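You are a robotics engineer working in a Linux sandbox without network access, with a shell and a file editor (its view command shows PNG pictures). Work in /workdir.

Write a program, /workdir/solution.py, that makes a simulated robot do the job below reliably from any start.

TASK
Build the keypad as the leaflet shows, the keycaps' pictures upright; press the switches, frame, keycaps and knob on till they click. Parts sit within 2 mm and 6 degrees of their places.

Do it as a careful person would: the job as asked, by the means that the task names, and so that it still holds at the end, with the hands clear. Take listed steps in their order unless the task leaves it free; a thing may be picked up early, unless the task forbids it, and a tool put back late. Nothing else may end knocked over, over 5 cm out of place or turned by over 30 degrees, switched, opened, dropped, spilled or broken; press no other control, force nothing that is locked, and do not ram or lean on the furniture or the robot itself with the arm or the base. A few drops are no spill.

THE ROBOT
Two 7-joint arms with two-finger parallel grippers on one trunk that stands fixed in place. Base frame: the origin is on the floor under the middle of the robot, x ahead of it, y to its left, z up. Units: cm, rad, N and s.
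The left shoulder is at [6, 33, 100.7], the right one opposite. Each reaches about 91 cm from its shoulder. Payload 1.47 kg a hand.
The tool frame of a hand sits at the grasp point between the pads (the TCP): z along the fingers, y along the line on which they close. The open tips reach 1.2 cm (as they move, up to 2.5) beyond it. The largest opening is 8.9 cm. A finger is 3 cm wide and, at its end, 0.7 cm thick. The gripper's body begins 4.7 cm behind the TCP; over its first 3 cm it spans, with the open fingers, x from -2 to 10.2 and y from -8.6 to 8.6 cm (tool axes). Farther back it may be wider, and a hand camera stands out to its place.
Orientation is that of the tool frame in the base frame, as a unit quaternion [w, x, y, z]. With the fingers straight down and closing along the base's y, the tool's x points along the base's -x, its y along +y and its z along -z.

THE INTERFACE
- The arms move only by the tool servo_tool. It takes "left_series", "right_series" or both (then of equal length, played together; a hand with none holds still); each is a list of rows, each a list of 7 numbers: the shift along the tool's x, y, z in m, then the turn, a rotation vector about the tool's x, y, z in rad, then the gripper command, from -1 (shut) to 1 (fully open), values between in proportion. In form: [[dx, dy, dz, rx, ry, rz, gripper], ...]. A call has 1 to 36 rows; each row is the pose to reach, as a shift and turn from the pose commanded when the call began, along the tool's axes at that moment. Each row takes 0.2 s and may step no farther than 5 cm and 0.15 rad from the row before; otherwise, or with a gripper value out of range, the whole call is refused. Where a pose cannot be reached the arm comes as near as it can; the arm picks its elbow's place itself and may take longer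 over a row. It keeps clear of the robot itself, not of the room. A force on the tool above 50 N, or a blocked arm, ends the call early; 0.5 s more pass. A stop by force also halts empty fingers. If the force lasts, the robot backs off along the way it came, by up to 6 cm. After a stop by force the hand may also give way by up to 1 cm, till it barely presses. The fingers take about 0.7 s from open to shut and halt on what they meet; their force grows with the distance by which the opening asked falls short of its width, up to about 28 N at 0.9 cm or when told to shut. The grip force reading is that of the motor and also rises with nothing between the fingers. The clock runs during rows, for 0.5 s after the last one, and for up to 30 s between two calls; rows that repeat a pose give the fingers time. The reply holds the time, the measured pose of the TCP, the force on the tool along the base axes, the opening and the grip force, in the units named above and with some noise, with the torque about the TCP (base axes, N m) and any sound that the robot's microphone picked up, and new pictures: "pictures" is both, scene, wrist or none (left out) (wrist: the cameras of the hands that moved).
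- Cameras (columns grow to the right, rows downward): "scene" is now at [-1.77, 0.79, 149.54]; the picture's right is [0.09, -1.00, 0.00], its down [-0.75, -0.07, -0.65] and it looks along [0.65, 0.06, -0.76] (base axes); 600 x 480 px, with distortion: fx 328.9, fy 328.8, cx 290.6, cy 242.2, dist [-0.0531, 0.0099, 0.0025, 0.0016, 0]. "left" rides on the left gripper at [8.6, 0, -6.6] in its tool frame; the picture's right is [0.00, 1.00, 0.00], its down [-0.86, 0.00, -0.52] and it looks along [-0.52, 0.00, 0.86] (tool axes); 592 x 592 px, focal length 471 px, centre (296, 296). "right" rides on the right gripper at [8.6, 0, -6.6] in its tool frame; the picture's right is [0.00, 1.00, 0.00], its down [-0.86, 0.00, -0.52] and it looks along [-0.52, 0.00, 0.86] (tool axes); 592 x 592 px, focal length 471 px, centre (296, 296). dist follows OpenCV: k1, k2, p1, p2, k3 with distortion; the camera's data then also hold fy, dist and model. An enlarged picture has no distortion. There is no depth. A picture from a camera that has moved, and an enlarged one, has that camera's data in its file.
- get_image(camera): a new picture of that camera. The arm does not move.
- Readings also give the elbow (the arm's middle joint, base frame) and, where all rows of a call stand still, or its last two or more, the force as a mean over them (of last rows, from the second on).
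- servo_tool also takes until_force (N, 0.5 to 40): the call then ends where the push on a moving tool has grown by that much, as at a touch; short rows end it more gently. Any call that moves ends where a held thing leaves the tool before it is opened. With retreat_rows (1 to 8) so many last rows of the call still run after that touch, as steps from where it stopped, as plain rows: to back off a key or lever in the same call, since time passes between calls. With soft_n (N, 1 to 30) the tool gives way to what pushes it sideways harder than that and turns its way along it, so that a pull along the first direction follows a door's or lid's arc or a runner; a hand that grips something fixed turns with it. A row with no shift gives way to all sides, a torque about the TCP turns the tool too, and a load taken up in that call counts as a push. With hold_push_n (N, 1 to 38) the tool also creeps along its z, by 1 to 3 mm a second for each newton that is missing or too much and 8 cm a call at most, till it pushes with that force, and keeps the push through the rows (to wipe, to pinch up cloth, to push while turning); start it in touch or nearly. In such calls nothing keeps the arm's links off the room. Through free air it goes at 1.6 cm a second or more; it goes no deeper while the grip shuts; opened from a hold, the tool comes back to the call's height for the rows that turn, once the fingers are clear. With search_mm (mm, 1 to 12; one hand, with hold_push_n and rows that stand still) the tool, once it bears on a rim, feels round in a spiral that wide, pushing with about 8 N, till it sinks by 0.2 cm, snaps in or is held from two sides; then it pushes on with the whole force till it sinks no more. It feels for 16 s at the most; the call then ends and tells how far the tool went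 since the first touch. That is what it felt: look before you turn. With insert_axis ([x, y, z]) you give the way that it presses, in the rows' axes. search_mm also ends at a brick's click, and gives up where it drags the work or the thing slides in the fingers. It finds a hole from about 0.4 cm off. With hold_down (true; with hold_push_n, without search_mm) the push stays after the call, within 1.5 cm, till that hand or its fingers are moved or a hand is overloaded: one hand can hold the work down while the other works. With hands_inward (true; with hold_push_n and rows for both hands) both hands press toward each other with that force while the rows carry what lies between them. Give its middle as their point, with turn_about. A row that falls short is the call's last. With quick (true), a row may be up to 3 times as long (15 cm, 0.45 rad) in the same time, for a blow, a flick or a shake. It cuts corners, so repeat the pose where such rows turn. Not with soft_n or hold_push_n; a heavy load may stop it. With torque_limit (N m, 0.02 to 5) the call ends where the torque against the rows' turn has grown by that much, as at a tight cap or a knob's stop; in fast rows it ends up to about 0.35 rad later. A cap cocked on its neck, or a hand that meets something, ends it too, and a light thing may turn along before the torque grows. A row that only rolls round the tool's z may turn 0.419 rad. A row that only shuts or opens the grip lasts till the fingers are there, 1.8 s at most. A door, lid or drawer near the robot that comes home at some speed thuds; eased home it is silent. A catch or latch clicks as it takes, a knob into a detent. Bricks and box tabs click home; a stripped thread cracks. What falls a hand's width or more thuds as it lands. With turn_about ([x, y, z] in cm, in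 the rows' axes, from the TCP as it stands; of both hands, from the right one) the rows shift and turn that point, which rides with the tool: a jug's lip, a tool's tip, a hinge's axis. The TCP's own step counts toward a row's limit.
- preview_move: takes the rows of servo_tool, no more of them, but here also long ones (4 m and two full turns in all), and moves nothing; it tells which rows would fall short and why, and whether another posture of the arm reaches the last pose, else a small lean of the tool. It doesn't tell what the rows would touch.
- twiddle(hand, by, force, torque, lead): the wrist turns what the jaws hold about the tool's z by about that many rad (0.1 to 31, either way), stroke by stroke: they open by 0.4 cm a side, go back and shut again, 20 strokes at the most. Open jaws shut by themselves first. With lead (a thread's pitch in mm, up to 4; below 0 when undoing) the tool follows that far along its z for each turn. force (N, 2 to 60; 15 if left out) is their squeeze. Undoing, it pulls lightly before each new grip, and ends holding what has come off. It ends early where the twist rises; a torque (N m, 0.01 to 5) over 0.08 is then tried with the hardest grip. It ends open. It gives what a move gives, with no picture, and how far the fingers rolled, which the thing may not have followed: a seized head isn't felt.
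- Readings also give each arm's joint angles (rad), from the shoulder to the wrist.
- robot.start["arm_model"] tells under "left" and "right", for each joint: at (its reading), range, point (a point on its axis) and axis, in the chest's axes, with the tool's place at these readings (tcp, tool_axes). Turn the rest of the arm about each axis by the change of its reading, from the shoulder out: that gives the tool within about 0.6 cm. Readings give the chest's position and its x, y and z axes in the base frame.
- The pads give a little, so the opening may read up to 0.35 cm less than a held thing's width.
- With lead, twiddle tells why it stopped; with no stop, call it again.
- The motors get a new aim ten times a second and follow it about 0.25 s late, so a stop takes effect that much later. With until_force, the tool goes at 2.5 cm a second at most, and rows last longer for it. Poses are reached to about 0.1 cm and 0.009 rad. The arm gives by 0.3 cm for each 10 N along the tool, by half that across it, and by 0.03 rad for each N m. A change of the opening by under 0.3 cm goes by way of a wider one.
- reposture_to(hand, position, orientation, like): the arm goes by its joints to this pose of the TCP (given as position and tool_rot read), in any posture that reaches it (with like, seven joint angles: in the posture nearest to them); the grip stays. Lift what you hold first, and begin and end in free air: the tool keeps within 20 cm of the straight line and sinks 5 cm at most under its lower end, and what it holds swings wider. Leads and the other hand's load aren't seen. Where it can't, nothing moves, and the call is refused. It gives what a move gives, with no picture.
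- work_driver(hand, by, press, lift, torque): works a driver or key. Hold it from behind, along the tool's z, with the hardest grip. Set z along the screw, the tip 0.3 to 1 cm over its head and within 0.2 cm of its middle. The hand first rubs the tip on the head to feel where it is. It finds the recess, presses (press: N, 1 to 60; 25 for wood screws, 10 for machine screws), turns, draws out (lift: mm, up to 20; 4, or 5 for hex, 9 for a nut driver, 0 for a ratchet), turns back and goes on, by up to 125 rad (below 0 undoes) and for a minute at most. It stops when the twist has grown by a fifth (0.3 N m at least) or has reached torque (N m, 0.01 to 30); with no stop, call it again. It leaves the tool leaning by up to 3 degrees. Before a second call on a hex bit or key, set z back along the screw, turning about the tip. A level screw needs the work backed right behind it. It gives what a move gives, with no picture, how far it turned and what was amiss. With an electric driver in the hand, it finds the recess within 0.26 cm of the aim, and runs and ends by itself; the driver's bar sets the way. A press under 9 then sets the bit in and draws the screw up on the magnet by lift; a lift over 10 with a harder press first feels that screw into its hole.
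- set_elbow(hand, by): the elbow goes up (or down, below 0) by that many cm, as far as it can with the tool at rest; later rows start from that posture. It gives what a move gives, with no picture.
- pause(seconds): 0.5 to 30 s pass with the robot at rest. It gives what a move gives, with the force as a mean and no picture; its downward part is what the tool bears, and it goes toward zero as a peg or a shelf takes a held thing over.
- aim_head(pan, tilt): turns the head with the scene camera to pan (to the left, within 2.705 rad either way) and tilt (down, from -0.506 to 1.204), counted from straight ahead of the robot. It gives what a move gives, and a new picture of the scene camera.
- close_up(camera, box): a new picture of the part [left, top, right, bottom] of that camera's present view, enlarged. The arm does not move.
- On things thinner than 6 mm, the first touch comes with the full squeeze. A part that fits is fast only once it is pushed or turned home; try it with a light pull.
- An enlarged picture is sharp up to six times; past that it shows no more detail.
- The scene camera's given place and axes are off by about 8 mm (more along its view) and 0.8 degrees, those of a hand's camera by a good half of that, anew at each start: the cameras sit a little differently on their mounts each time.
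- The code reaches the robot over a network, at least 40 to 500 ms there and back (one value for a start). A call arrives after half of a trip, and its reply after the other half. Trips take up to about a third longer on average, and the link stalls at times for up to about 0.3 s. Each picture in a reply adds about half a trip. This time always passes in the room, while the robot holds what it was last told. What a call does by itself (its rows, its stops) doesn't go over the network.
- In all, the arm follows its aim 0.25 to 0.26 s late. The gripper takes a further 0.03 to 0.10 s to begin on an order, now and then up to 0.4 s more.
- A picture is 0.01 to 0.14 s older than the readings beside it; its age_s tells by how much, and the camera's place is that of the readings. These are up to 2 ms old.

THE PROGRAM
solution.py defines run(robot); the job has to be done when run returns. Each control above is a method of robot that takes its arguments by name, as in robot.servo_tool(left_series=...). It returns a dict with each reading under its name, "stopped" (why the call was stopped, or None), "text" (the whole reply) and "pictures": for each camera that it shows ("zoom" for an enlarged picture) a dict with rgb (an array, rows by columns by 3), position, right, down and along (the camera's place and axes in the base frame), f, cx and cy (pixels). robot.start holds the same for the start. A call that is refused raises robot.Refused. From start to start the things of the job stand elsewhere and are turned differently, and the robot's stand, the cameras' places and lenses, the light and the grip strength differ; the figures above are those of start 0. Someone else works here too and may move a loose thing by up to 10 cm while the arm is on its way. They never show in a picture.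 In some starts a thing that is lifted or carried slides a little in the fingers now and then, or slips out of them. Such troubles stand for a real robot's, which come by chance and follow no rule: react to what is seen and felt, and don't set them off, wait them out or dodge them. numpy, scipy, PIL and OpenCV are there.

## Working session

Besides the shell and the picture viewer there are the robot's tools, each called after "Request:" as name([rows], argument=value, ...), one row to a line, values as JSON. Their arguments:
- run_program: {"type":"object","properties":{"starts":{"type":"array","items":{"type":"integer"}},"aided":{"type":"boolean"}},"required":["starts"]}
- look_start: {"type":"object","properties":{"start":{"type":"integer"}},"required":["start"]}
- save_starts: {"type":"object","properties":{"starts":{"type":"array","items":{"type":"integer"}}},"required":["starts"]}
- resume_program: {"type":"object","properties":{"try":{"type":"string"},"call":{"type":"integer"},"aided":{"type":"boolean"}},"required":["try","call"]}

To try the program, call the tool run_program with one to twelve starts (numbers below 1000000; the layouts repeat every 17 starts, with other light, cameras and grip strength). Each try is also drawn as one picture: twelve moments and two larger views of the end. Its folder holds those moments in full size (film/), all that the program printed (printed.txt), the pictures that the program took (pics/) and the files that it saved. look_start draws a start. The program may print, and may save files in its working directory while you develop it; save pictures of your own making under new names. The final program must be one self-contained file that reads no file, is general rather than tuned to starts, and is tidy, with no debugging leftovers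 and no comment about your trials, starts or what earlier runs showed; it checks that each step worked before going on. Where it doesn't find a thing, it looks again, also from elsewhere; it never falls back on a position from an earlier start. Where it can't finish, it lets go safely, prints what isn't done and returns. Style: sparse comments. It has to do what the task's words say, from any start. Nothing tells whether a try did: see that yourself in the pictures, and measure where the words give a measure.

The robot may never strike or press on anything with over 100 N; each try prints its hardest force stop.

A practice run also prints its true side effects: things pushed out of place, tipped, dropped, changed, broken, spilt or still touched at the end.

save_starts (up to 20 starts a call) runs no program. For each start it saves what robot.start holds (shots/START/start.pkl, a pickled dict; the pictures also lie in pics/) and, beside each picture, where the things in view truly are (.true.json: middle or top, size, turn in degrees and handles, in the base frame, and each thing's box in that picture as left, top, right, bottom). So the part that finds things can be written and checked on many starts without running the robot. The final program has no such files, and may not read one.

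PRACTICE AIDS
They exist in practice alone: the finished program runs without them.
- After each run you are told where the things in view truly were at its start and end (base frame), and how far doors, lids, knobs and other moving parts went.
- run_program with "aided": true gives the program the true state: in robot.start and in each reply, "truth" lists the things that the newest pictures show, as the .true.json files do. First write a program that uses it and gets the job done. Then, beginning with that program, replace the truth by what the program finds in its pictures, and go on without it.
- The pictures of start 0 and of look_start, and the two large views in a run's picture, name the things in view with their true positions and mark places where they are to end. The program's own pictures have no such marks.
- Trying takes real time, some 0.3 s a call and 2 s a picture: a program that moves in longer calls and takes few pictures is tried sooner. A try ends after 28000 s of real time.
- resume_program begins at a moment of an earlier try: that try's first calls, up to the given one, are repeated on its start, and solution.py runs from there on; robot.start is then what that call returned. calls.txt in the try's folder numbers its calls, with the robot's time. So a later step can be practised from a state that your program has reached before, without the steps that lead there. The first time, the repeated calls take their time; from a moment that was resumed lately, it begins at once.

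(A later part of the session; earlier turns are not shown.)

```bash
cd /workdir && ls && wc -l src/*.py && cat b.sh && cat src/a_geom.py src/b_shapes0.py src/b_shapes1.py
```

```text
__pycache__
b.sh
b0.sh
ba0.py
bx.sh
dev.py
ed.py
exp.py
exp1.py
exp2.py
exp3.py
exp4.py
expc.py
icons.pkl
k1.py
k2.py
k3.py
lib.py
m2.py
m3.py
m4.py
m5.py
meas.py
mont.py
mountL0.pkl
mountR0.pkl
pics
runs
shots
solution.py
src
start0
sv.py
t1.py
t2.py
t3.py
t4.py
tr.sh
v
wall.py
   63 src/a_geom.py
   80 src/b_shapes0.py
   81 src/b_shapes1.py
   47 src/base0.py
  229 src/c_vision.py
  245 src/d_hand.py
  190 src/e_find.py
   82 src/e_parts.py
  507 src/f_job.py
   85 src/x_dev.py
   28 src/x_exp.py
   20 src/x_rec.py
 1657 total
# usage: sh b.sh [RESUME path or None] [STOP_AT] [STRICT]
cd /workdir; cat src/a_geom.py src/b_shapes0.py src/b_shapes1.py src/c_vision.py src/d_hand.py src/e_parts.py src/e_find.py src/f_job.py src/x_dev.py > solution.py
echo "RESUME=${1:-None}; STOP_AT=${2:-99}; STRICT=${3:-False}" >> solution.py; python3 -m py_compile solution.py
"""Builds the keypad of the leaflet. Units: cm, rad, N. Poses are 4x4 matrices in the base frame."""
import copy
import functools
import itertools

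import cv2
import numpy as np
from scipy.ndimage import gaussian_filter1d
from scipy.optimize import least_squares
from scipy.spatial.transform import Rotation

UP = np.array([0.0, 0.0, 1.0])


class Trouble(Exception):
    """A step did not work."""


# ---------------------------------------------------------------- geometry

def pose(p=(0, 0, 0), rv=(0, 0, 0)):
    T = np.eye(4)
    T[:3, :3] = Rotation.from_rotvec(rv).as_matrix()
    T[:3, 3] = p
    return T


def flat(x, y, z, yaw=0.0):
    return pose((x, y, z), (0, 0, yaw))


def shift(x=0.0, y=0.0, z=0.0):
    return pose((x, y, z))


def inv(T):
    return np.linalg.inv(T)


def apply(T, P):
    return np.asarray(P, float) @ T[:3, :3].T + T[:3, 3]


def rotvec(T):
    return Rotation.from_matrix(T[:3, :3]).as_rotvec()


def yaw_of(T):
    return float(np.arctan2(T[1, 0], T[0, 0]))


def wrap(a, period=2 * np.pi):
    return (a + period / 2) % period - period / 2


def heading(a):
    return np.array([np.cos(a), np.sin(a), 0.0])


def norm(v, axis=None):
    return np.linalg.norm(v, axis=axis)


# ---------------------------------------------------------------- shapes

def block(length, width, z0, z1, x=0.0, y=0.0, taper=0.0):
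    """A box as planes (normal, offset); its sides lean in by taper over its height."""
    k = taper / (z1 - z0)
    return np.array([[1, 0, k, x + length / 2 + k * z0], [-1, 0, k, length / 2 - x + k * z0],
                     [0, 1, k, y + width / 2 + k * z0], [0, -1, k, width / 2 - y + k * z0],
                     [0, 0, 1, z1], [0, 0, -1, -z0]], float)


def walls(outer, inner, z0, z1):
    (L, W), (l, w) = outer, inner
    return ([block(L, (W - w) / 2, z0, z1, y=s * (W + w) / 4) for s in (-1, 1)]
            + [block((L - l) / 2, W, z0, z1, x=s * (L + l) / 4) for s in (-1, 1)])


def post(radius, z0, z1, x=0.0):
    sides = [[np.cos(a), np.sin(a), 0, radius + x * np.cos(a)] for a in np.arange(24) * np.pi / 12]
    return np.array(sides + [[0, 0, 1, z1], [0, 0, -1, -z0]])


def outline(corners, z, weight=1.0, trim=0.0):
    P = np.c_[np.array(corners, float), np.full(len(corners), z)]
    lines = []
    for a, b in zip(P, np.roll(P, -1, 0)):
        cut = (b - a) / norm(b - a) * trim
        lines.append((a + cut, b - cut, weight))
    return lines


def rectangle(length, width, z, x=0.0, weight=1.0, trim=0.06):
    corners = [(x + a * length / 2, b * width / 2) for a, b in ((1, 1), (-1, 1), (-1, -1), (1, -1))]
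    lines = outline(corners, z, weight, trim)
    # The few points on the ends of a long part must fix its place lengthwise.
    return [(a, b, w * (2.5 if k % 2 and length > 2.5 * width else 1)) for k, (a, b, w) in enumerate(lines)]


def circle(radius, z, x=0.0, weight=1.0, sides=16):
    r = radius / np.cos(np.pi / sides)
    return outline([(x + r * np.cos(a), r * np.sin(a)) for a in np.arange(sides) * 2 * np.pi / sides], z, weight)


def ribs(*profile):
    """Lines up the four corners of a square body, through (half width, height) points."""
    return [(np.array([x * a, y * a, z0]), np.array([x * b, y * b, z1]), 0.6)
            for x, y in itertools.product((-1, 1), repeat=2) for (a, z0), (b, z1) in zip(profile, profile[1:])]


class Shape:
    """Edges to look for and solids that hide them. The origin is under the middle, x along the keypad."""

    def __init__(self, lines, solids, spacing):
        points, tangents, weights = [], [], []
        for a, b, weight in lines:
            n = max(1, round(norm(b - a) / spacing))
            for k in range(n):
                points.append(a + (b - a) * (k + 0.5) / n)
                tangents.append((b - a) / norm(b - a))
                weights.append(weight)
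        self.points, self.tangents, self.weights = np.array(points), np.array(tangents), np.array(weights, float)
        self.solids, self.spacing = solids, spacing
        self.radius = float(np.abs(self.points[:, :2]).max())

    def moved(self, T):
        shape = copy.copy(self)
        shape.points, shape.tangents = apply(T, self.points), self.tangents @ T[:3, :3].T
        shape.solids = [planes * (1, 1, 1, -1) @ inv(T) * (1, 1, 1, -1) for planes in self.solids]
        return shape

    def plus(self, other):
        both = copy.copy(self)
        both.points, both.tangents = np.vstack([self.points, other.points]), np.vstack([self.tangents, other.tangents])
        both.weights = np.r_[self.weights, other.weights * np.sqrt(other.spacing / self.spacing)]
        both.solids = self.solids + other.solids
        return both

    def distance(self, P):
        return np.min([(P @ planes[:, :3].T - planes[:, 3]).max(-1) for planes in self.solids], axis=0)


KEYS = [-5.10 + 1.905 * k for k in range(5)]
SHAFT = 5.04
RIM = 1.72

# Outlines of the keycaps' pictures in tenths of a mm, upright, in the leaflet's order from left to right.
ICONS = {
    "microphone": [[(0, -10), (-10, -6), (-15, 3), (-15, 40), (-10, 49), (0, 52), (10, 49), (15, 40), (15, 3), (10, -6)],
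                   [(-23, -53), (-23, -45), (-4, -45), (-4, -29), (-28, -17), (-35, 9), (-27, 11), (-21, -12), (0, -21),
                    (21, -12), (27, 11), (35, 9), (28, -17), (4, -29), (4, -45), (23, -45), (23, -53)]],
    "camera": [[(-52, -21), (-52, 21), (-46, 27), (14, 27), (20, 21), (20, -21), (14, -27), (-46, -27)],
               [(20, 0), (53, 26), (53, -26)]],
    "screen": [[(-53, -32), (-53, 47), (53, 47), (53, -32)], [(-45, -24), (-45, 39), (45, 39), (45, -24)],
               [(-7, -18), (-7, 4), (-24, 4), (0, 33), (24, 4), (7, 4), (7, -18)],
               [(-26, -52), (-26, -43), (26, -43), (26, -52)]],
    "chat": [[(-34, -49), (-31, -20), (-44, -16), (-50, -5), (-50, 31), (-45, 42), (-34, 46), (34, 46), (45, 42),
              (50, 31), (50, -5), (45, -16), (34, -20), (-1, -20)]],
    "exit": [[(19, -29), (19, -6), (-18, -6), (-18, 6), (19, 6), (19, 29), (55, 0)],
             [(-48, -52), (-48, 52), (1, 52), (1, 42), (-38, 42), (-38, -42), (1, -42), (1, -52)]],
}
CAP_TINTS = {"microphone": (0, 0.32, -0.04), "camera": (0.05, -0.23, 0.25), "screen": (-0.05, -0.26, -0.27),
             "chat": (0.2, 0.15, 0.65), "exit": (-0.65, -0.02, -0.04)}
CAP_TOP = 1.14


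def case_shape():
    lines = (rectangle(15.11, 5.2, 1.44, trim=0.4, weight=0.6) + rectangle(15.05, 5.1, 0, trim=0.4, weight=0.4)
             + rectangle(14.5, 4.6, RIM, trim=0.2) + rectangle(13.81, 3.72, RIM)
             + rectangle(12.99, 2.7, 1.45) + rectangle(12.99, 2.7, 0.51, weight=0.3))
    solids = (walls((15.11, 5.2), (13.81, 3.72), 0.1, 1.44) + walls((14.5, 4.6), (13.81, 3.72), 0, RIM)
              + walls((13.9, 3.8), (12.99, 2.7), 0, 1.45) + [block(15.0, 5.05, 0, 0.51)])
    return Shape(lines, solids, 0.3)


def slab(length, width, height, lines=(), solids=()):
    return Shape(rectangle(length, width, height) + rectangle(length, width, 0) + list(lines),
                 [block(length, width, 0, height), *solids], 0.3)


def board_shape():
    dots = sum((circle(0.205, 0.14, x, sides=8) for x in KEYS), [])
    encoder = rectangle(1.21, 1.22, 0.63, SHAFT) + circle(0.26, 2.2, SHAFT, sides=8)
    return slab(12.87, 2.6, 0.14, dots + encoder, [block(1.21, 1.22, 0, 0.63, SHAFT), post(0.3, 0, 2.15, SHAFT)])


def plate_shape():
    holes = sum((rectangle(1.41, 1.41, 0.26, x) for x in KEYS), []) + circle(0.43, 0.26, SHAFT, sides=12)
    return slab(13.67, 3.61, 0.26, holes)


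def frame_shape():
    lines = (rectangle(15.26, 5.39, 0.9, trim=0.4) + rectangle(15.26, 5.39, 0, trim=0.4)
             + rectangle(12.77, 2.49, 0.9) + rectangle(12.77, 2.49, 0.37))
    return Shape(lines, walls((15.26, 5.39), (12.77, 2.49), 0.37, 0.9) + walls((15.26, 5.39), (14.7, 4.8), 0, 0.9), 0.3)


def switch_shape():
    a, b = 0.2, 0.06
    stem = [(np.array([x, y, 1.15]), np.array([x, y, 1.6]), 0.6) for x, y in ((a, 0), (0, a), (-a, 0), (0, -a))]
    cross = [(a, b), (b, b), (b, a), (-b, a), (-b, b), (-a, b), (-a, -b), (-b, -b), (-b, -a), (b, -a), (b, -b), (a, -b)]
    lines = (rectangle(1.565, 1.565, 1.03, trim=0.12) + rectangle(1.565, 1.565, 0.5, trim=0.12, weight=0.6)
             + rectangle(1.35, 1.35, 0, trim=0.12, weight=0.6) + rectangle(0.647, 0.647, 1.13, weight=1.5) + stem
             + outline(cross, 1.61, 0.6) + ribs((0.665, 0.05), (0.665, 0.45)) + ribs((0.77, 0.55), (0.77, 0.98)))
    solids = [block(1.565, 1.565, 0.5, 1.03), block(1.35, 1.35, 0, 0.5), block(0.647, 0.647, 1, 1.13),
              block(2 * a, 2 * b, 1, 1.61), block(2 * b, 2 * a, 1, 1.61)]
    return Shape(lines, solids, 0.1)


def cap_shape(icon=None):
    lines = (rectangle(1.85, 1.85, 0, trim=0.15) + rectangle(1.42, 1.42, CAP_TOP, trim=0.12, weight=0.6)
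             + rectangle(0.46, 0.46, 0, weight=1.5) + ribs((0.9, 0.03), (0.9, 0.45), (0.71, CAP_TOP)))
    for corners in ICONS.get(icon, ()):
        lines += outline(np.array(corners) / 100, CAP_TOP, 1.5)
    return Shape(lines, [block(1.8, 1.8, 0.45, CAP_TOP, taper=0.2), block(1.8, 1.8, 0, 0.45)], 0.1)


def knob_shape():
    rings = ((0.95, 1.75), (1.05, 1.64), (1.05, 0.08), (0.96, 0))
    lines = sum((circle(r, z, sides=32) for r, z in rings), []) + circle(0.32, 0, weight=2.5)
    return Shape(lines, [post(1.03, 0.08, 1.64), post(0.93, 0, 1.75)], 0.1)
```

```bash
cd /workdir && cat src/c_vision.py
```

```text
# ---------------------------------------------------------------- pictures

MOUNT = np.array([[0, -0.8565, -0.5161, 8.6], [1, 0, 0, 0], [0, -0.5161, 0.8565, -6.6], [0, 0, 0, 1]])
TX, TY, TZ, RX, RY, RZ = range(6)
PLANAR = (TX, TY, RZ)


def tip_length(width):
    return float(np.interp(width, [0, 1.8, 2.7, 3.6, 5.3, 7.1, 8.9], [2.46, 2.53, 2.5, 2.44, 2.24, 1.85, 1.24]))


def finger_solids(width):
    tip, w = tip_length(width), width / 2
    parts = []
    for s in (-1, 1):
        parts.append(block(3.2, 0.9, tip - 1.7, tip + 0.08, y=s * (w + 0.37)))
        parts.append(block(3.2, 1.9, tip - 4.2, tip - 1.2, y=s * (w + 0.87)))
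        parts.append(block(4.0, 5.0, -6.0, tip - 3.4, y=s * (w + 2.4)))
    return parts


class View:
    """A picture of a hand's camera, with the pose of that hand."""

    def __init__(self, picture, tool, width, eye):
        self.rgb = np.ascontiguousarray(picture["rgb"])
        self.log = np.log(self.rgb.astype(np.float32) + 20)
        self.f = float(picture["f"])
        self.centre = np.array([picture["cx"], picture["cy"]], float) - 0.5
        self.tool, self.width, self.eye = tool, width, eye
        pixels = self.log[::4, ::4].reshape(-1, 3)
        plain = pixels[(np.ptp(pixels, axis=1) < 0.25) & (pixels[:, 1] > 4.1)]
        self.grey = np.median(plain if len(plain) > 50 else pixels, axis=0)

    @property
    def cam(self):
        return self.tool @ self.eye.mount

    def project(self, P, cam=None):
        q = apply(inv(self.cam if cam is None else cam), P)
        depth = np.maximum(q[..., 2], 0.1)
        return self.centre + self.f * q[..., :2] / depth[..., None], depth

    def onto(self, P, z):
        """Where the points seem to lie on the level plane at z."""
        eye = self.cam[:3, 3]
        return eye + (P - eye) * (z - eye[2]) / (P[..., 2:] - eye[2])

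    def sees(self, P, margin=3):
        uv, depth = self.project(P)
        h, w = self.rgb.shape[:2]
        ok = (uv > margin).all(1) & (uv[:, 0] < w - margin) & (uv[:, 1] < h - margin) & (depth > 2)
        ok[ok] = ~hidden(apply(inv(self.tool), P[ok]), self.eye.mount[:3, 3], finger_solids(self.width))
        return ok

    def sample(self, uv, image=None):
        image = self.rgb if image is None else image
        uv = np.asarray(uv, np.float32)
        grid = uv.reshape(uv.shape[0], -1, 2)
        out = cv2.remap(image, grid[..., 0], grid[..., 1], cv2.INTER_LINEAR, borderMode=cv2.BORDER_REPLICATE)
        return out.reshape(uv.shape[:-1] + image.shape[2:]).astype(np.float32)

    def tint(self, P):
        """Lightness, redness and yellowness at the points, against the table's grey; None if few are in view."""
        seen = self.sees(P)
        if seen.mean() < 0.3:
            return None
        return tints(np.median(self.sample(self.project(P[seen])[0], self.log), axis=0) - self.grey)

    def rectify(self, T, xs, ys):
        """The picture on the xy plane of T (rows along y), and where it is valid."""
        X, Y = np.meshgrid(xs, ys)
        P = apply(T, np.dstack([X, Y, np.zeros_like(X)]))
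        uv, depth = self.project(P)
        valid = self.sees(P.reshape(-1, 3), 1).reshape(X.shape)
        shrink = self.f / np.median(depth[valid]) * (xs[1] - xs[0]) if valid.any() else 0
        image = cv2.GaussianBlur(self.log, (0, 0), 0.4 * shrink) if shrink > 1.3 else self.log
        return self.sample(uv, image), valid


def tints(log):
    return np.stack([log[..., 1], log[..., 0] - log[..., 1], log[..., 1] - log[..., 2]], -1)


def hidden(P, eye, solids):
    """Which of the points lie behind one of the convex solids."""
    out, P = np.zeros(len(P), bool), np.ascontiguousarray(P.T, np.float32)
    for planes in solids:
        normals, offsets = np.float32(planes[:, :3]), np.float32(planes[:, 3:] - 0.012)
        outside = normals @ P - offsets
        rate = normals @ np.float32(eye)[:, None] - offsets - outside
        t = -outside / np.copysign(np.maximum(np.abs(rate), 1e-6), rate)
        out |= np.where(rate < 0, t, 0).max(0, initial=0) < np.where(rate < 0, 1, t).min(0, initial=1)
    return out


class Edges:
    """The visible edge points of a shape in a view, and the contrast found across each of them."""

    def __init__(self, shape, T, view, reach, others=(), smooth=0.0):
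        cam = view.cam[:3, 3]
        P, along = shape.points, shape.tangents
        keep = view.sees(apply(T, P)) & ~hidden(P, apply(inv(T), cam), shape.solids)
        for other, To in others:
            keep &= ~hidden(apply(inv(To) @ T, P), apply(inv(To), cam), other.solids)
        uv, depth = view.project(apply(T, P))
        tangent = view.project(apply(T, P + 0.01 * along))[0] - uv
        keep &= norm(tangent, 1) * depth / view.f > 0.003
        self.view, self.P, self.uv, self.weight = view, P[keep], uv[keep], shape.weights[keep]
        self.count = len(self.P)
        if not self.count:
            return
        tangent = tangent[keep] / norm(tangent[keep], 1)[:, None]
        self.normal = tangent[:, ::-1] * [-1, 1]
        self.scale = view.f / depth[keep]
        pixel = 1 / np.median(self.scale)
        blur = max(0.9 * pixel, 0.008, smooth)
        self.step = blur / 1.8
        half = int((reach + 2 * blur) / self.step) + 1
        self.d = np.arange(-half, half + 1) * self.step
        offsets = (self.d[None, :, None, None] * self.normal[:, None, None]
                   + np.linspace(-1, 1, 5)[None, None, :, None] * shape.spacing / 2.5 * tangent[:, None, None])
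        profile = view.sample(self.uv[:, None, None] + offsets * self.scale[:, None, None, None], view.log).mean(2)
        self.contrast = norm(gaussian_filter1d(profile, 1.8, axis=1, order=1, mode="nearest"), 2) * 2.6
        self.pixel = pixel

    def offsets(self, T, cam=None):
        """How far, in cm across the edges, the points move in the picture if the shape is at T."""
        return ((self.view.project(apply(T, self.P), cam)[0] - self.uv) * self.normal).sum(1) / self.scale

    def match(self, near, spread):
        """The best edge near the given offsets: its offset and its weight."""
        c = self.contrast
        peak = (c[:, 1:-1] >= c[:, :-2]) & (c[:, 1:-1] > c[:, 2:])
        merit = peak * np.sqrt(c[:, 1:-1]) * np.exp(-0.5 * ((self.d[1:-1] - near[:, None]) / spread) ** 2)
        k, i = merit.argmax(1) + 1, np.arange(self.count)
        a, b, e = c[i, k - 1], c[i, k], c[i, k + 1]
        found = self.d[k] + self.step * np.clip(0.5 * (a - e) / np.minimum(a - 2 * b + e, -1e-9), -0.5, 0.5)
        return found, np.clip((b - 0.02) / 0.12, 0, 1) * (merit.max(1) > 0)


def nudge(values, freedoms):
    twist = np.zeros(6)
    twist[list(freedoms)] = values
    return pose(twist[:3], twist[3:])


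def fit(shape, T, views, freedoms=PLANAR, reach=0.3, others=(), pivot=None):
    """Moves the shape from T onto the pictures' edges; gives the pose and the share of edges that agree.

    The freedoms are those of the pivot's frame. The first three are searched, all are refined."""
    pivot = inv(T) @ pivot if pivot is not None else np.eye(4)

    def moved(T, values):
        return T @ pivot @ nudge(values, freedoms) @ inv(pivot)

    def linearise(span, smooth=0.0):
        sets = [e for e in (Edges(shape, T, v, span, others, smooth) for v in views) if e.count]
        steps = np.eye(len(freedoms)) * 1e-3
        return sets, [np.array([e.offsets(moved(T, s)) for s in steps]).T / 1e-3 for e in sets]

    lever = np.array([1.0 if k < 3 else shape.radius for k in freedoms])
    while reach > 0.06:
        cell = reach / 6
        sets, slopes = linearise(2.2 * reach, 0.5 * cell)
        if not sets:
            return T, 0.0
        n = min(3, len(freedoms))
        grid = np.array(list(itertools.product(np.linspace(-reach, reach, 13), repeat=n))) / lever[:n]
        total = -0.015 * sum(e.weight.sum() for e in sets) * ((grid * lever[:n] / reach) ** 2).sum(1)
        for e, J in zip(sets, slopes):
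            merit = e.contrast / (0.05 + e.contrast.max(1, keepdims=True)) * np.minimum(1, 0.3 + e.contrast / 0.2)
            k = np.clip(np.rint((grid @ J[:, :n].T - e.d[0]) / e.step).astype(int), 0, len(e.d) - 1)
            total += merit[np.arange(e.count), k] @ e.weight
        T = moved(T, np.r_[grid[total.argmax()], np.zeros(len(freedoms) - n)])
        reach = reach / 3 if reach > 0.3 else 0
    agree = 0.0
    for spread in (0.06, 0.04, 0.03):
        sets, slopes = linearise(0.2)
        if sum(e.count for e in sets) < 12:
            return T, 0.0
        J, x = np.vstack(slopes), np.zeros(len(freedoms))
        worth = np.concatenate([e.weight for e in sets])
        pixel = np.concatenate([np.full(e.count, e.pixel) for e in sets])
        for _ in range(4):
            found, sure = np.hstack([e.match(j @ x, max(spread, 1.2 * e.pixel)) for e, j in zip(sets, slopes)])
            w = worth * sure / (1 + ((found - J @ x) / np.maximum(spread / 2, 0.6 * pixel)) ** 2)
            x = np.linalg.solve(J.T @ (J * w[:, None]) + 0.02 * np.diag(lever ** 2), J.T @ (w * found))
        T = moved(T, x)
        agree = np.average((np.abs(found - J @ x) < np.maximum(0.03, pixel)) * np.minimum(1, 2 * sure), weights=worth)
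    J = (J / lever)[:, :3]
    weakest = np.linalg.eigvalsh(J.T @ (J * w[:, None]))[0]
    return T, float(agree * min(1, weakest / 2))


def fit_widely(shape, T, view, freedoms=PLANAR, others=()):
    """Like fit, for a rough T: it also tries the parallel edges next to those that it meets first."""
    best = fit(shape, T, [view], freedoms, 0.6, others)
    for axis in (TY, TZ, TX):
        if best[1] < 0.8 and axis in freedoms:
            starts = [best[0] @ nudge([d], [axis]) for d in (-0.8, -0.4, 0.4, 0.8)]
            best = max([best] + [fit(shape, S, [view], freedoms, 0.3, others) for S in starts], key=lambda f: f[1])
    return best


def calibrate(eye, shape, T, views):
    """Corrects the camera's mount so that all views agree on one level pose of the shape, and gives that pose."""
    for _ in range(8):
        matches = []
        for view in views:
            seen, agree = fit_widely(shape, T, view, (TX, TY, TZ, RZ))
            if agree > 0.5:
                edges = Edges(shape, seen, view, 0.2)
                found, sure = edges.match(np.zeros(edges.count), 0.04)
                matches.append((edges, found, np.sqrt(sure / (1 + (found / 0.03) ** 2))))
        if len(matches) < 4:
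            break

        def misfit(x):
            at, change = T @ nudge(x[:3], PLANAR), nudge(x[3:], range(6))
            return np.concatenate([(e.offsets(at, e.view.cam @ change) - found) * w for e, found, w in matches])

        x = least_squares(misfit, np.zeros(9), loss="soft_l1", f_scale=0.03).x
        T, eye.mount = T @ nudge(x[:3], PLANAR), eye.mount @ nudge(x[3:], range(6))
        if norm(x[:2]) + norm(x[3:6]) < 0.3 and np.sqrt(np.mean(misfit(x) ** 2)) < 0.025:
            return T
    raise Trouble("the case is not seen well enough to set the camera by it")
```

```bash
cd /workdir && cat src/d_hand.py src/e_parts.py
```

```text
# ---------------------------------------------------------------- hands

DOWN = np.diag([-1.0, 1.0, -1.0, 1.0])
ARM, WRIST_BACK, WRIST_SIDE = 64.9, 24.7, 7.6
ROLL_STOP = -2.8


def tool_pose(p, yaw, lean=0.0):
    """Fingers down, the camera looking along yaw; a positive lean swings the fingers that way too."""
    return flat(*p, yaw) @ pose(rv=(0, -lean, 0)) @ DOWN


def split(T):
    """The tool's orientation as a swing from straight down and a yaw."""
    axis = np.cross(-UP, T[:3, 2])
    swing = axis / max(norm(axis), 1e-9) * np.arccos(np.clip(-T[2, 2], -1, 1))
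    return swing, yaw_of(pose(rv=-swing) @ T @ DOWN)


def apart(A, B):
    return norm(A[:3, 3] - B[:3, 3]) + 8 * norm(rotvec(inv(A) @ B))


def raised(T, height):
    return shift(z=height) @ T


def glide(start, end, step, laps=0):
    """Poses along a straight line, with gentle first and last steps."""
    (swing0, yaw0), (swing1, yaw1) = split(start), split(end)
    turn, way = wrap(yaw1 - yaw0) + 2 * np.pi * laps, end[:3, 3] - start[:3, 3]
    n = int(np.ceil(max(norm(way) / step, (abs(turn) + norm(swing1 - swing0)) / 0.14, 1e-6)))
    marks = np.cumsum([0.5] + [1.0] * (n - 1) + [0.5]) / n if n > 2 else np.arange(1, n + 1) / n
    return [pose(start[:3, 3] + s * way, swing0 + s * (swing1 - swing0)) @ flat(0, 0, 0, yaw0 + s * turn) @ DOWN
            for s in marks]


class Arm:
    """The kinematics of one arm. Its tuck is the angle by which the elbow is swung in from straight up."""

    def __init__(self, start, name):
        model, chest = start["arm_model"][name], np.array(start["chest position"])
        self.side = 1 if name == "left" else -1
        self.zero, self.points = np.array(model["at"]), np.array(model["point"]) + chest
        self.axes = np.array(model["axis"]) / norm(model["axis"], 1)[:, None]
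        self.end = pose(model["tcp"] + chest, Rotation.from_matrix(np.transpose(model["tool_axes"])).as_rotvec())
        self.shoulder = self.points[0]
        self.tucks = (-0.1, 0.95) if name == "left" else (0.4, 1.4)

    def forward(self, q):
        """The tool's pose, its Jacobian and the tuck."""
        M, points, axes = np.eye(4), [], []
        for p, a, R in zip(self.points, self.axes, Rotation.from_rotvec(self.axes * (q - self.zero)[:, None]).as_matrix()):
            points.append(apply(M, p))
            axes.append(M[:3, :3] @ a)
            M = M @ np.r_[np.c_[R, p - R @ p], [[0, 0, 0, 1]]]
        T, elbow, line = M @ self.end, points[3] - self.shoulder, points[5] - self.shoulder
        across = np.cross(UP, line)
        tuck = np.arctan2(-self.side * elbow @ across, elbow @ np.cross(line / norm(line), across))
        return T, np.vstack([np.cross(axes, T[:3, 3] - np.array(points)).T, np.transpose(axes)]), tuck

    def follow(self, q, T, tuck=None, rounds=2):
        """The joints at T by the least change from q, as the robot finds them, or with the given tuck."""
        for _ in range(rounds):
            now, J, angle = self.forward(q)
            error = np.r_[T[:3, 3] - now[:3, 3], rotvec(T @ inv(now))]
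            if tuck is not None:
                slope = [(self.forward(q + d)[2] - angle) / 1e-3 for d in np.eye(7) * 1e-3]
                J, error = np.vstack([J, slope]), np.r_[error, tuck - angle]
            change = J.T @ np.linalg.solve(J @ J.T + 1e-3 * np.eye(len(J)), error)
            q = q + change / max(1, norm(change) / 0.4)
        return q

    def posture(self, T, tuck):
        """The joints at T with the elbow up and forward."""
        q = np.array([-self.side * self.bearing(T[:3, 3]), 0.6, 0, 1.6, 0, 1.0, 0])
        q[6] = wrap(self.side * (split(T)[1] - self.bearing(T[:3, 3])) - np.pi)
        q = self.follow(q, T, tuck, 9)
        if q[1] < 0:
            q[:3] = wrap(q[0] + np.pi), -q[1], wrap(q[2] + np.pi)
        q[6] = (q[6] - ROLL_STOP) % (2 * np.pi) + ROLL_STOP
        return q

    def bearing(self, p):
        return float(np.arctan2(p[1] - self.shoulder[1], p[0] - self.shoulder[0]))

    def roll(self, T):
        """About the angle of the last joint at T."""
        return (self.side * (split(T)[1] - self.bearing(T[:3, 3])) + 0.4) % (2 * np.pi) + ROLL_STOP

    def slack(self, T):
        """How many cm of reach are to spare at T; below 0 it is out of reach."""
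        v = T[:3, 3] - WRIST_BACK * T[:3, 2] - self.shoulder
        along = v @ T[:3, 2]
        stretch = np.hypot(along, norm(v - along * T[:3, 2]) - WRIST_SIDE)
        return min(ARM - stretch, stretch - 26)


class Hand(Arm):
    def __init__(self, robot, name):
        super().__init__(robot.start, name)
        self.robot, self.name, self.mount = robot, name, MOUNT.copy()
        self.lens = robot.start["pictures"][name]
        self.read(robot.start)
        self.aim, self.opening = self.tool, self.width
        self.clicks, self.parked, self.calibrated = 0, False, False

    def read(self, reply):
        w, x, y, z = reply[self.name + "_tool_rot"]
        self.tool = pose(reply[self.name + "_position"], Rotation.from_quat([x, y, z, w]).as_rotvec())
        self.width = reply[self.name + "_grip_width"]
        self.force = np.array(reply[self.name + "_ft_force"], float)
        self.joints = np.array(reply[self.name + "_joint angles"], float)
        self.stopped = reply.get("stopped")

    def reposture(self, goal):
        """Goes to these joint angles in short stages, none of which lets the tool sink."""
        start, floor = self.joints, min(self.tool[2, 3], self.forward(goal)[0][2, 3])
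        stages = int(np.abs(goal - start)[:6].max() / 0.6) + 1
        for k in range(1, stages + 1):
            q = start + (goal - start) * k / stages
            T = self.forward(q)[0]
            T = raised(T, max(0, floor - T[2, 3]))
            x, y, z, w = map(float, Rotation.from_matrix(T[:3, :3]).as_quat())
            like = np.clip(self.follow(q, T, rounds=4), -3, 3).tolist()
            self.read(self.robot.reposture_to(hand=self.name, position=T[:3, 3].tolist(), orientation=[w, x, y, z], like=like))
            self.aim = self.tool
            if self.stopped:
                raise Trouble(f"the {self.name} arm is blocked ({self.stopped})")

    def set_tuck(self, tuck):
        self.reposture(np.clip(self.follow(self.joints, self.aim, tuck, 6), -3, 3))

    def unfold(self, T):
        """Goes from any posture to T with the elbow forward; an elbow behind the shoulder comes over the inner side."""
        goal = self.posture(T, self.tucks[0] + 0.1)
        if self.joints[1] < 0 and self.side < 0:
            turn = min(self.joints[0], goal[0])
            self.reposture(np.array([turn, 0, 0.6 - turn, 2.0, 0, 1.3, (self.joints[6] + goal[6]) / 2]))
        self.reposture(goal)

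    def send(self, poses, **options):
        steps = [inv(self.aim) @ T for T in poses]
        grip = float(np.clip(self.opening / 4.44 - 1, -1, 1))
        rows = [[*map(float, S[:3, 3] / 100), *map(float, rotvec(S)), grip] for S in steps]
        reply = self.robot.servo_tool(**{self.name + "_series": rows}, **options)
        self.read(reply)
        self.clicks += any(word in str(reply.get("heard")) for word in ("snap", "click"))
        miss = inv(poses[-1]) @ self.tool
        arrived = not self.stopped and norm(miss[:3, 3]) < 0.6 and norm(rotvec(miss)) < 0.04
        if not arrived or "hold_push_n" in options:
            self.aim = self.tool
        else:
            # The joints land with some scatter, so the reading corrects the aim only in part.
            self.aim = poses[-1] @ pose(0.45 * miss[:3, 3], 0.45 * rotvec(miss))
        return arrived

    def play(self, poses, **options):
        """Goes through the poses; False if it was stopped or fell short."""
        poses = poses + [poses[-1]] * 2
        while poses:
            n = 1
            while n < min(36, len(poses)) and norm(rotvec(inv(self.aim) @ poses[n])) < 2.9:
                n += 1
            if not self.send(poses[:n], **options) and (self.stopped or n == len(poses)):
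                return False
            poses = poses[n:]
        return True

    def move(self, *targets, step=4.0, **options):
        return self.play(sum((glide(a, b, step) for a, b in zip((self.aim,) + targets, targets)), []), **options)

    def go(self, *targets, **options):
        if not self.move(*targets, **options) and (self.stopped or not self.move(targets[-1], **options)):
            raise Trouble(f"the {self.name} hand did not arrive ({self.stopped})")

    def pass_by(self, *targets):
        """Like go, but leaves out the targets at which the hand is already."""
        stops = [self.aim]
        for T in targets:
            if apart(T, stops[-1]) > 0.25:
                stops.append(T)
        if len(stops) > 1:
            self.go(*stops[1:])

    def route(self, T, step):
        """Poses on the way to T that keep the wrist off its stop, and the tucks that they would bring."""
        routes, laps = [], 0
        for _ in range(2):
            poses, q, tucks = glide(self.aim, T, step, laps), self.joints, []
            for P in poses:
                q = self.follow(q, P)
                tucks.append(self.forward(q)[2])
            routes.append((abs(q[6]), poses, tucks))
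            if abs(q[6]) < 2.9:
                break
            laps = -self.side * np.sign(q[6])
        return min(routes, key=lambda r: r[0])[1:]

    def travel(self, T, step=4.0, floor=None):
        """Goes to T through free air with the elbow in, away from the room; floor gives the least height at a pose."""
        if apart(T, self.aim) < 0.25:
            return
        poses, tucks = self.route(T, step)
        change = max(self.tucks[0] - min(tucks), min(0, self.tucks[1] - max(tucks)))
        if abs(change) > 0.05:
            self.set_tuck(tucks[0] + change + 0.08 * np.sign(change))
            poses = self.route(T, step)[0]
        if floor:
            k = np.arange(len(poses))
            heights = (np.array([max(P[2, 3], floor(P)) for P in poses]) - 1.2 * np.abs(k[:, None] - k)).max(1)
            poses = [raised(P, z - P[2, 3]) for P, z in zip(poses, heights)]
            poses = glide(self.aim, raised(self.aim, max(0, heights[0] - self.aim[2, 3])), 1.5) + poses
        if not self.play(poses):
            raise Trouble(f"the {self.name} hand did not get through ({self.stopped})")

    def settle(self, T, points, tolerance, height=0.08, tries=14):
        """Repeats a small move till the given points of the tool frame are sideways within the tolerance."""
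        for k in range(tries):
            error = apply(self.tool, points) - apply(T, points)
            if norm(error[:, :2], 1).max() < tolerance * (1 + 0.06 * k) and abs(error[:, 2].mean()) < height:
                return True
            self.go(T)
        return False

    def open_to(self, width, rows=2):
        self.opening = width
        aim = self.aim
        self.send([aim] * rows)
        if not self.stopped:
            self.aim = aim

    def look(self, points=None):
        """A picture, enlarged so as to hold the given points."""
        if points is not None:
            q, full = apply(inv(self.tool @ self.mount), points), len(self.lens["rgb"])
            uv = np.clip([self.lens["cx"], self.lens["cy"]] + self.lens["f"] * q[:, :2] / np.maximum(q[:, 2:], 1), 0, full)
            size = int(np.clip(np.ptp(uv, axis=0).max() + 8, full / 6 + 1, full))
            if size < 0.9 * full:
                left, top = (int(c) for c in np.clip((uv.min(0) + uv.max(0) - size) / 2, 0, full - size))
                reply = self.robot.close_up(camera=self.name, box=[left, top, left + size, top + size])
                return View(reply["pictures"]["zoom"], self.tool, self.width, self)
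        return View(self.robot.get_image(camera=self.name)["pictures"][self.name], self.tool, self.width, self)


# ---------------------------------------------------------------- parts

TABLE, RACK = 72.0, 73.8


class Part:
    """A part of the keypad; at is its pose as last seen, and it looks the same after a turn by period.

    face holds points of its top that have its tint. grip is where the fingertips take it (x, z) and its width there.
    If it misses its seat, it rests higher by lip. It is let go at the height release or, with none, pressed home."""

    def __init__(self, name, shape, size, period, face, tint, grip=None, seat=None, lip=None, release=None):
        self.name, self.shape, self.size, self.period = name, shape, size, period
        self.long, self.tint = size[0] > 5, np.array(tint)
        xs = np.linspace(-5.5, 4, 9) if self.long else np.array([-1, 0, 1]) * face[0]
        self.face = np.array([(x, s * face[0], face[1]) for x in xs for s in (-1, 1)])
        self.grip, self.seat, self.lip, self.release = grip, seat, lip, release
        self.freedoms = PLANAR if period else (TX, TY)
        self.at, self.near, self.tilt, self.form, self.forms = None, None, 0, self, [self]

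    def tipping(self, shape, waist, *tilts):
        """Adds the forms in which it can lie, with its top tipped toward +x and its widest part over the origin."""
        for tilt in tilts:
            form, T = copy.copy(self), pose(rv=(0, np.radians(tilt), 0)) @ shift(z=-waist)
            T = shift(z=-apply(T, shape.points)[:, 2].min()) @ T
            form.tilt, form.shape = tilt, shape.moved(T)
            form.face = apply(T, [(x, y, self.size[2] * 0.45) for x in (-0.4, 0, 0.4) for y in (-0.4, 0.4)])
            if tilt < 180 or self.period:
                form.period, form.freedoms = 2 * np.pi if tilt < 180 else np.pi / 2, PLANAR
            self.forms.append(form)
        return self

    def lose(self, near=None):
        self.at, self.near = None, self.at[:3, 3] if near is None else near

    def corners(self, T, margin=0.0):
        length, width, height = self.size
        return apply(T, list(itertools.product((-length / 2 - margin, length / 2 + margin),
                                               (-width / 2 - margin, width / 2 + margin), (0, height))))

    def likeness(self, tint):
        # Brass is light or dark with the angle of the light.
        slack = (0.2, 0.04, 0.04) + np.abs(self.tint[[2, 1, 2]]) * (0.7, 0.3, 0.3)
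        return np.exp(-0.5 * ((np.maximum(0, np.abs(tint - self.tint) - slack) / (0.3, 0.1, 0.12)) ** 2).sum(-1))

    def refit(self, T, views, reach=0.3):
        """The pose fitted to the views, and how well edges and colour agree."""
        T, agree = fit(self.shape, T, views, self.freedoms, reach)
        return T, agree * self.credit(T, views)

    def credit(self, T, views):
        """How much of the part the best of the views shows at T, and in how right a colour."""
        shown = [(view.sees(apply(T, self.shape.points)).mean(), view.tint(apply(T, self.face))) for view in views]
        return max([min(1, share + 0.25) * self.likeness(tint) for share, tint in shown if tint is not None] + [0.0])

    def nearest(self, T, yaw):
        """Of the poses that look like T, the one that is turned most nearly to yaw."""
        turn = wrap(yaw - yaw_of(T))
        return T @ flat(0, 0, 0, round(turn / self.period) * self.period if self.period else turn)


def make_parts():
    """The parts in the leaflet's order."""
    half, whole, switch, knob = np.pi, 2 * np.pi, switch_shape(), knob_shape()
    parts = [
        Part("case", case_shape(), (15.11, 5.2, RIM), half, (2.08, RIM), (0.37, 0, 0)),
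        Part("pad", slab(12.76, 2.54, 0.2), (12.76, 2.54, 0.2), half, (0.5, 0.2), (-0.56, -0.02, -0.05),
             (0, -0.12, 2.54), (0, 0, 0.51), 1.8, RIM + 0.2),
        Part("board", board_shape(), (12.87, 2.6, 2.2), whole, (0.9, 0.14), (-0.1, -0.42, 0.2),
             (SHAFT - 0.6, 0.22, 1.21), (0, 0, 0.71), 1.0, 1.35),
        Part("plate", plate_shape(), (13.67, 3.61, 0.26), whole, (1.25, 0.26), (0.2, 0.17, 0.52),
             (0, -0.12, 3.61), (0, 0, 1.45), 1.45, RIM + 0.2)]
    parts += [Part("switch", switch, (1.565, 1.565, 1.61), half / 2, (0.58, 1.03), (-0.68, 0, -0.03),
                   (0.7, 0.6, 1.565), (x, 0, 1.2), 0.51).tipping(switch, 0.77, 78, 90, 135) for x in KEYS]
    parts.append(Part("frame", frame_shape(), (15.26, 5.39, 0.9), half, (2.0, 0.9), (0.15, 0.11, 0.18),
                      (0, 0.25, 5.39), (0, 0, 1.44), 0.28))
    parts += [Part(icon, cap_shape(icon), (1.85, 1.85, CAP_TOP), whole, (0.63, CAP_TOP), CAP_TINTS[icon],
                   (0.7, 0.15, 1.85), (x, 0, 2.38), 0.43).tipping(cap_shape(), 0.3, 105, 180) for icon, x in zip(ICONS, KEYS)]
    return parts + [Part("knob", knob, (2.1, 2.1, 1.75), 0, (0.55, 1.75), (-0.05, 0.22, 0.6),
                         (0.3, 0.9, 2.1), (SHAFT, 0, 1.9), 1.0).tipping(knob, 0.87, 90, 180)]
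```

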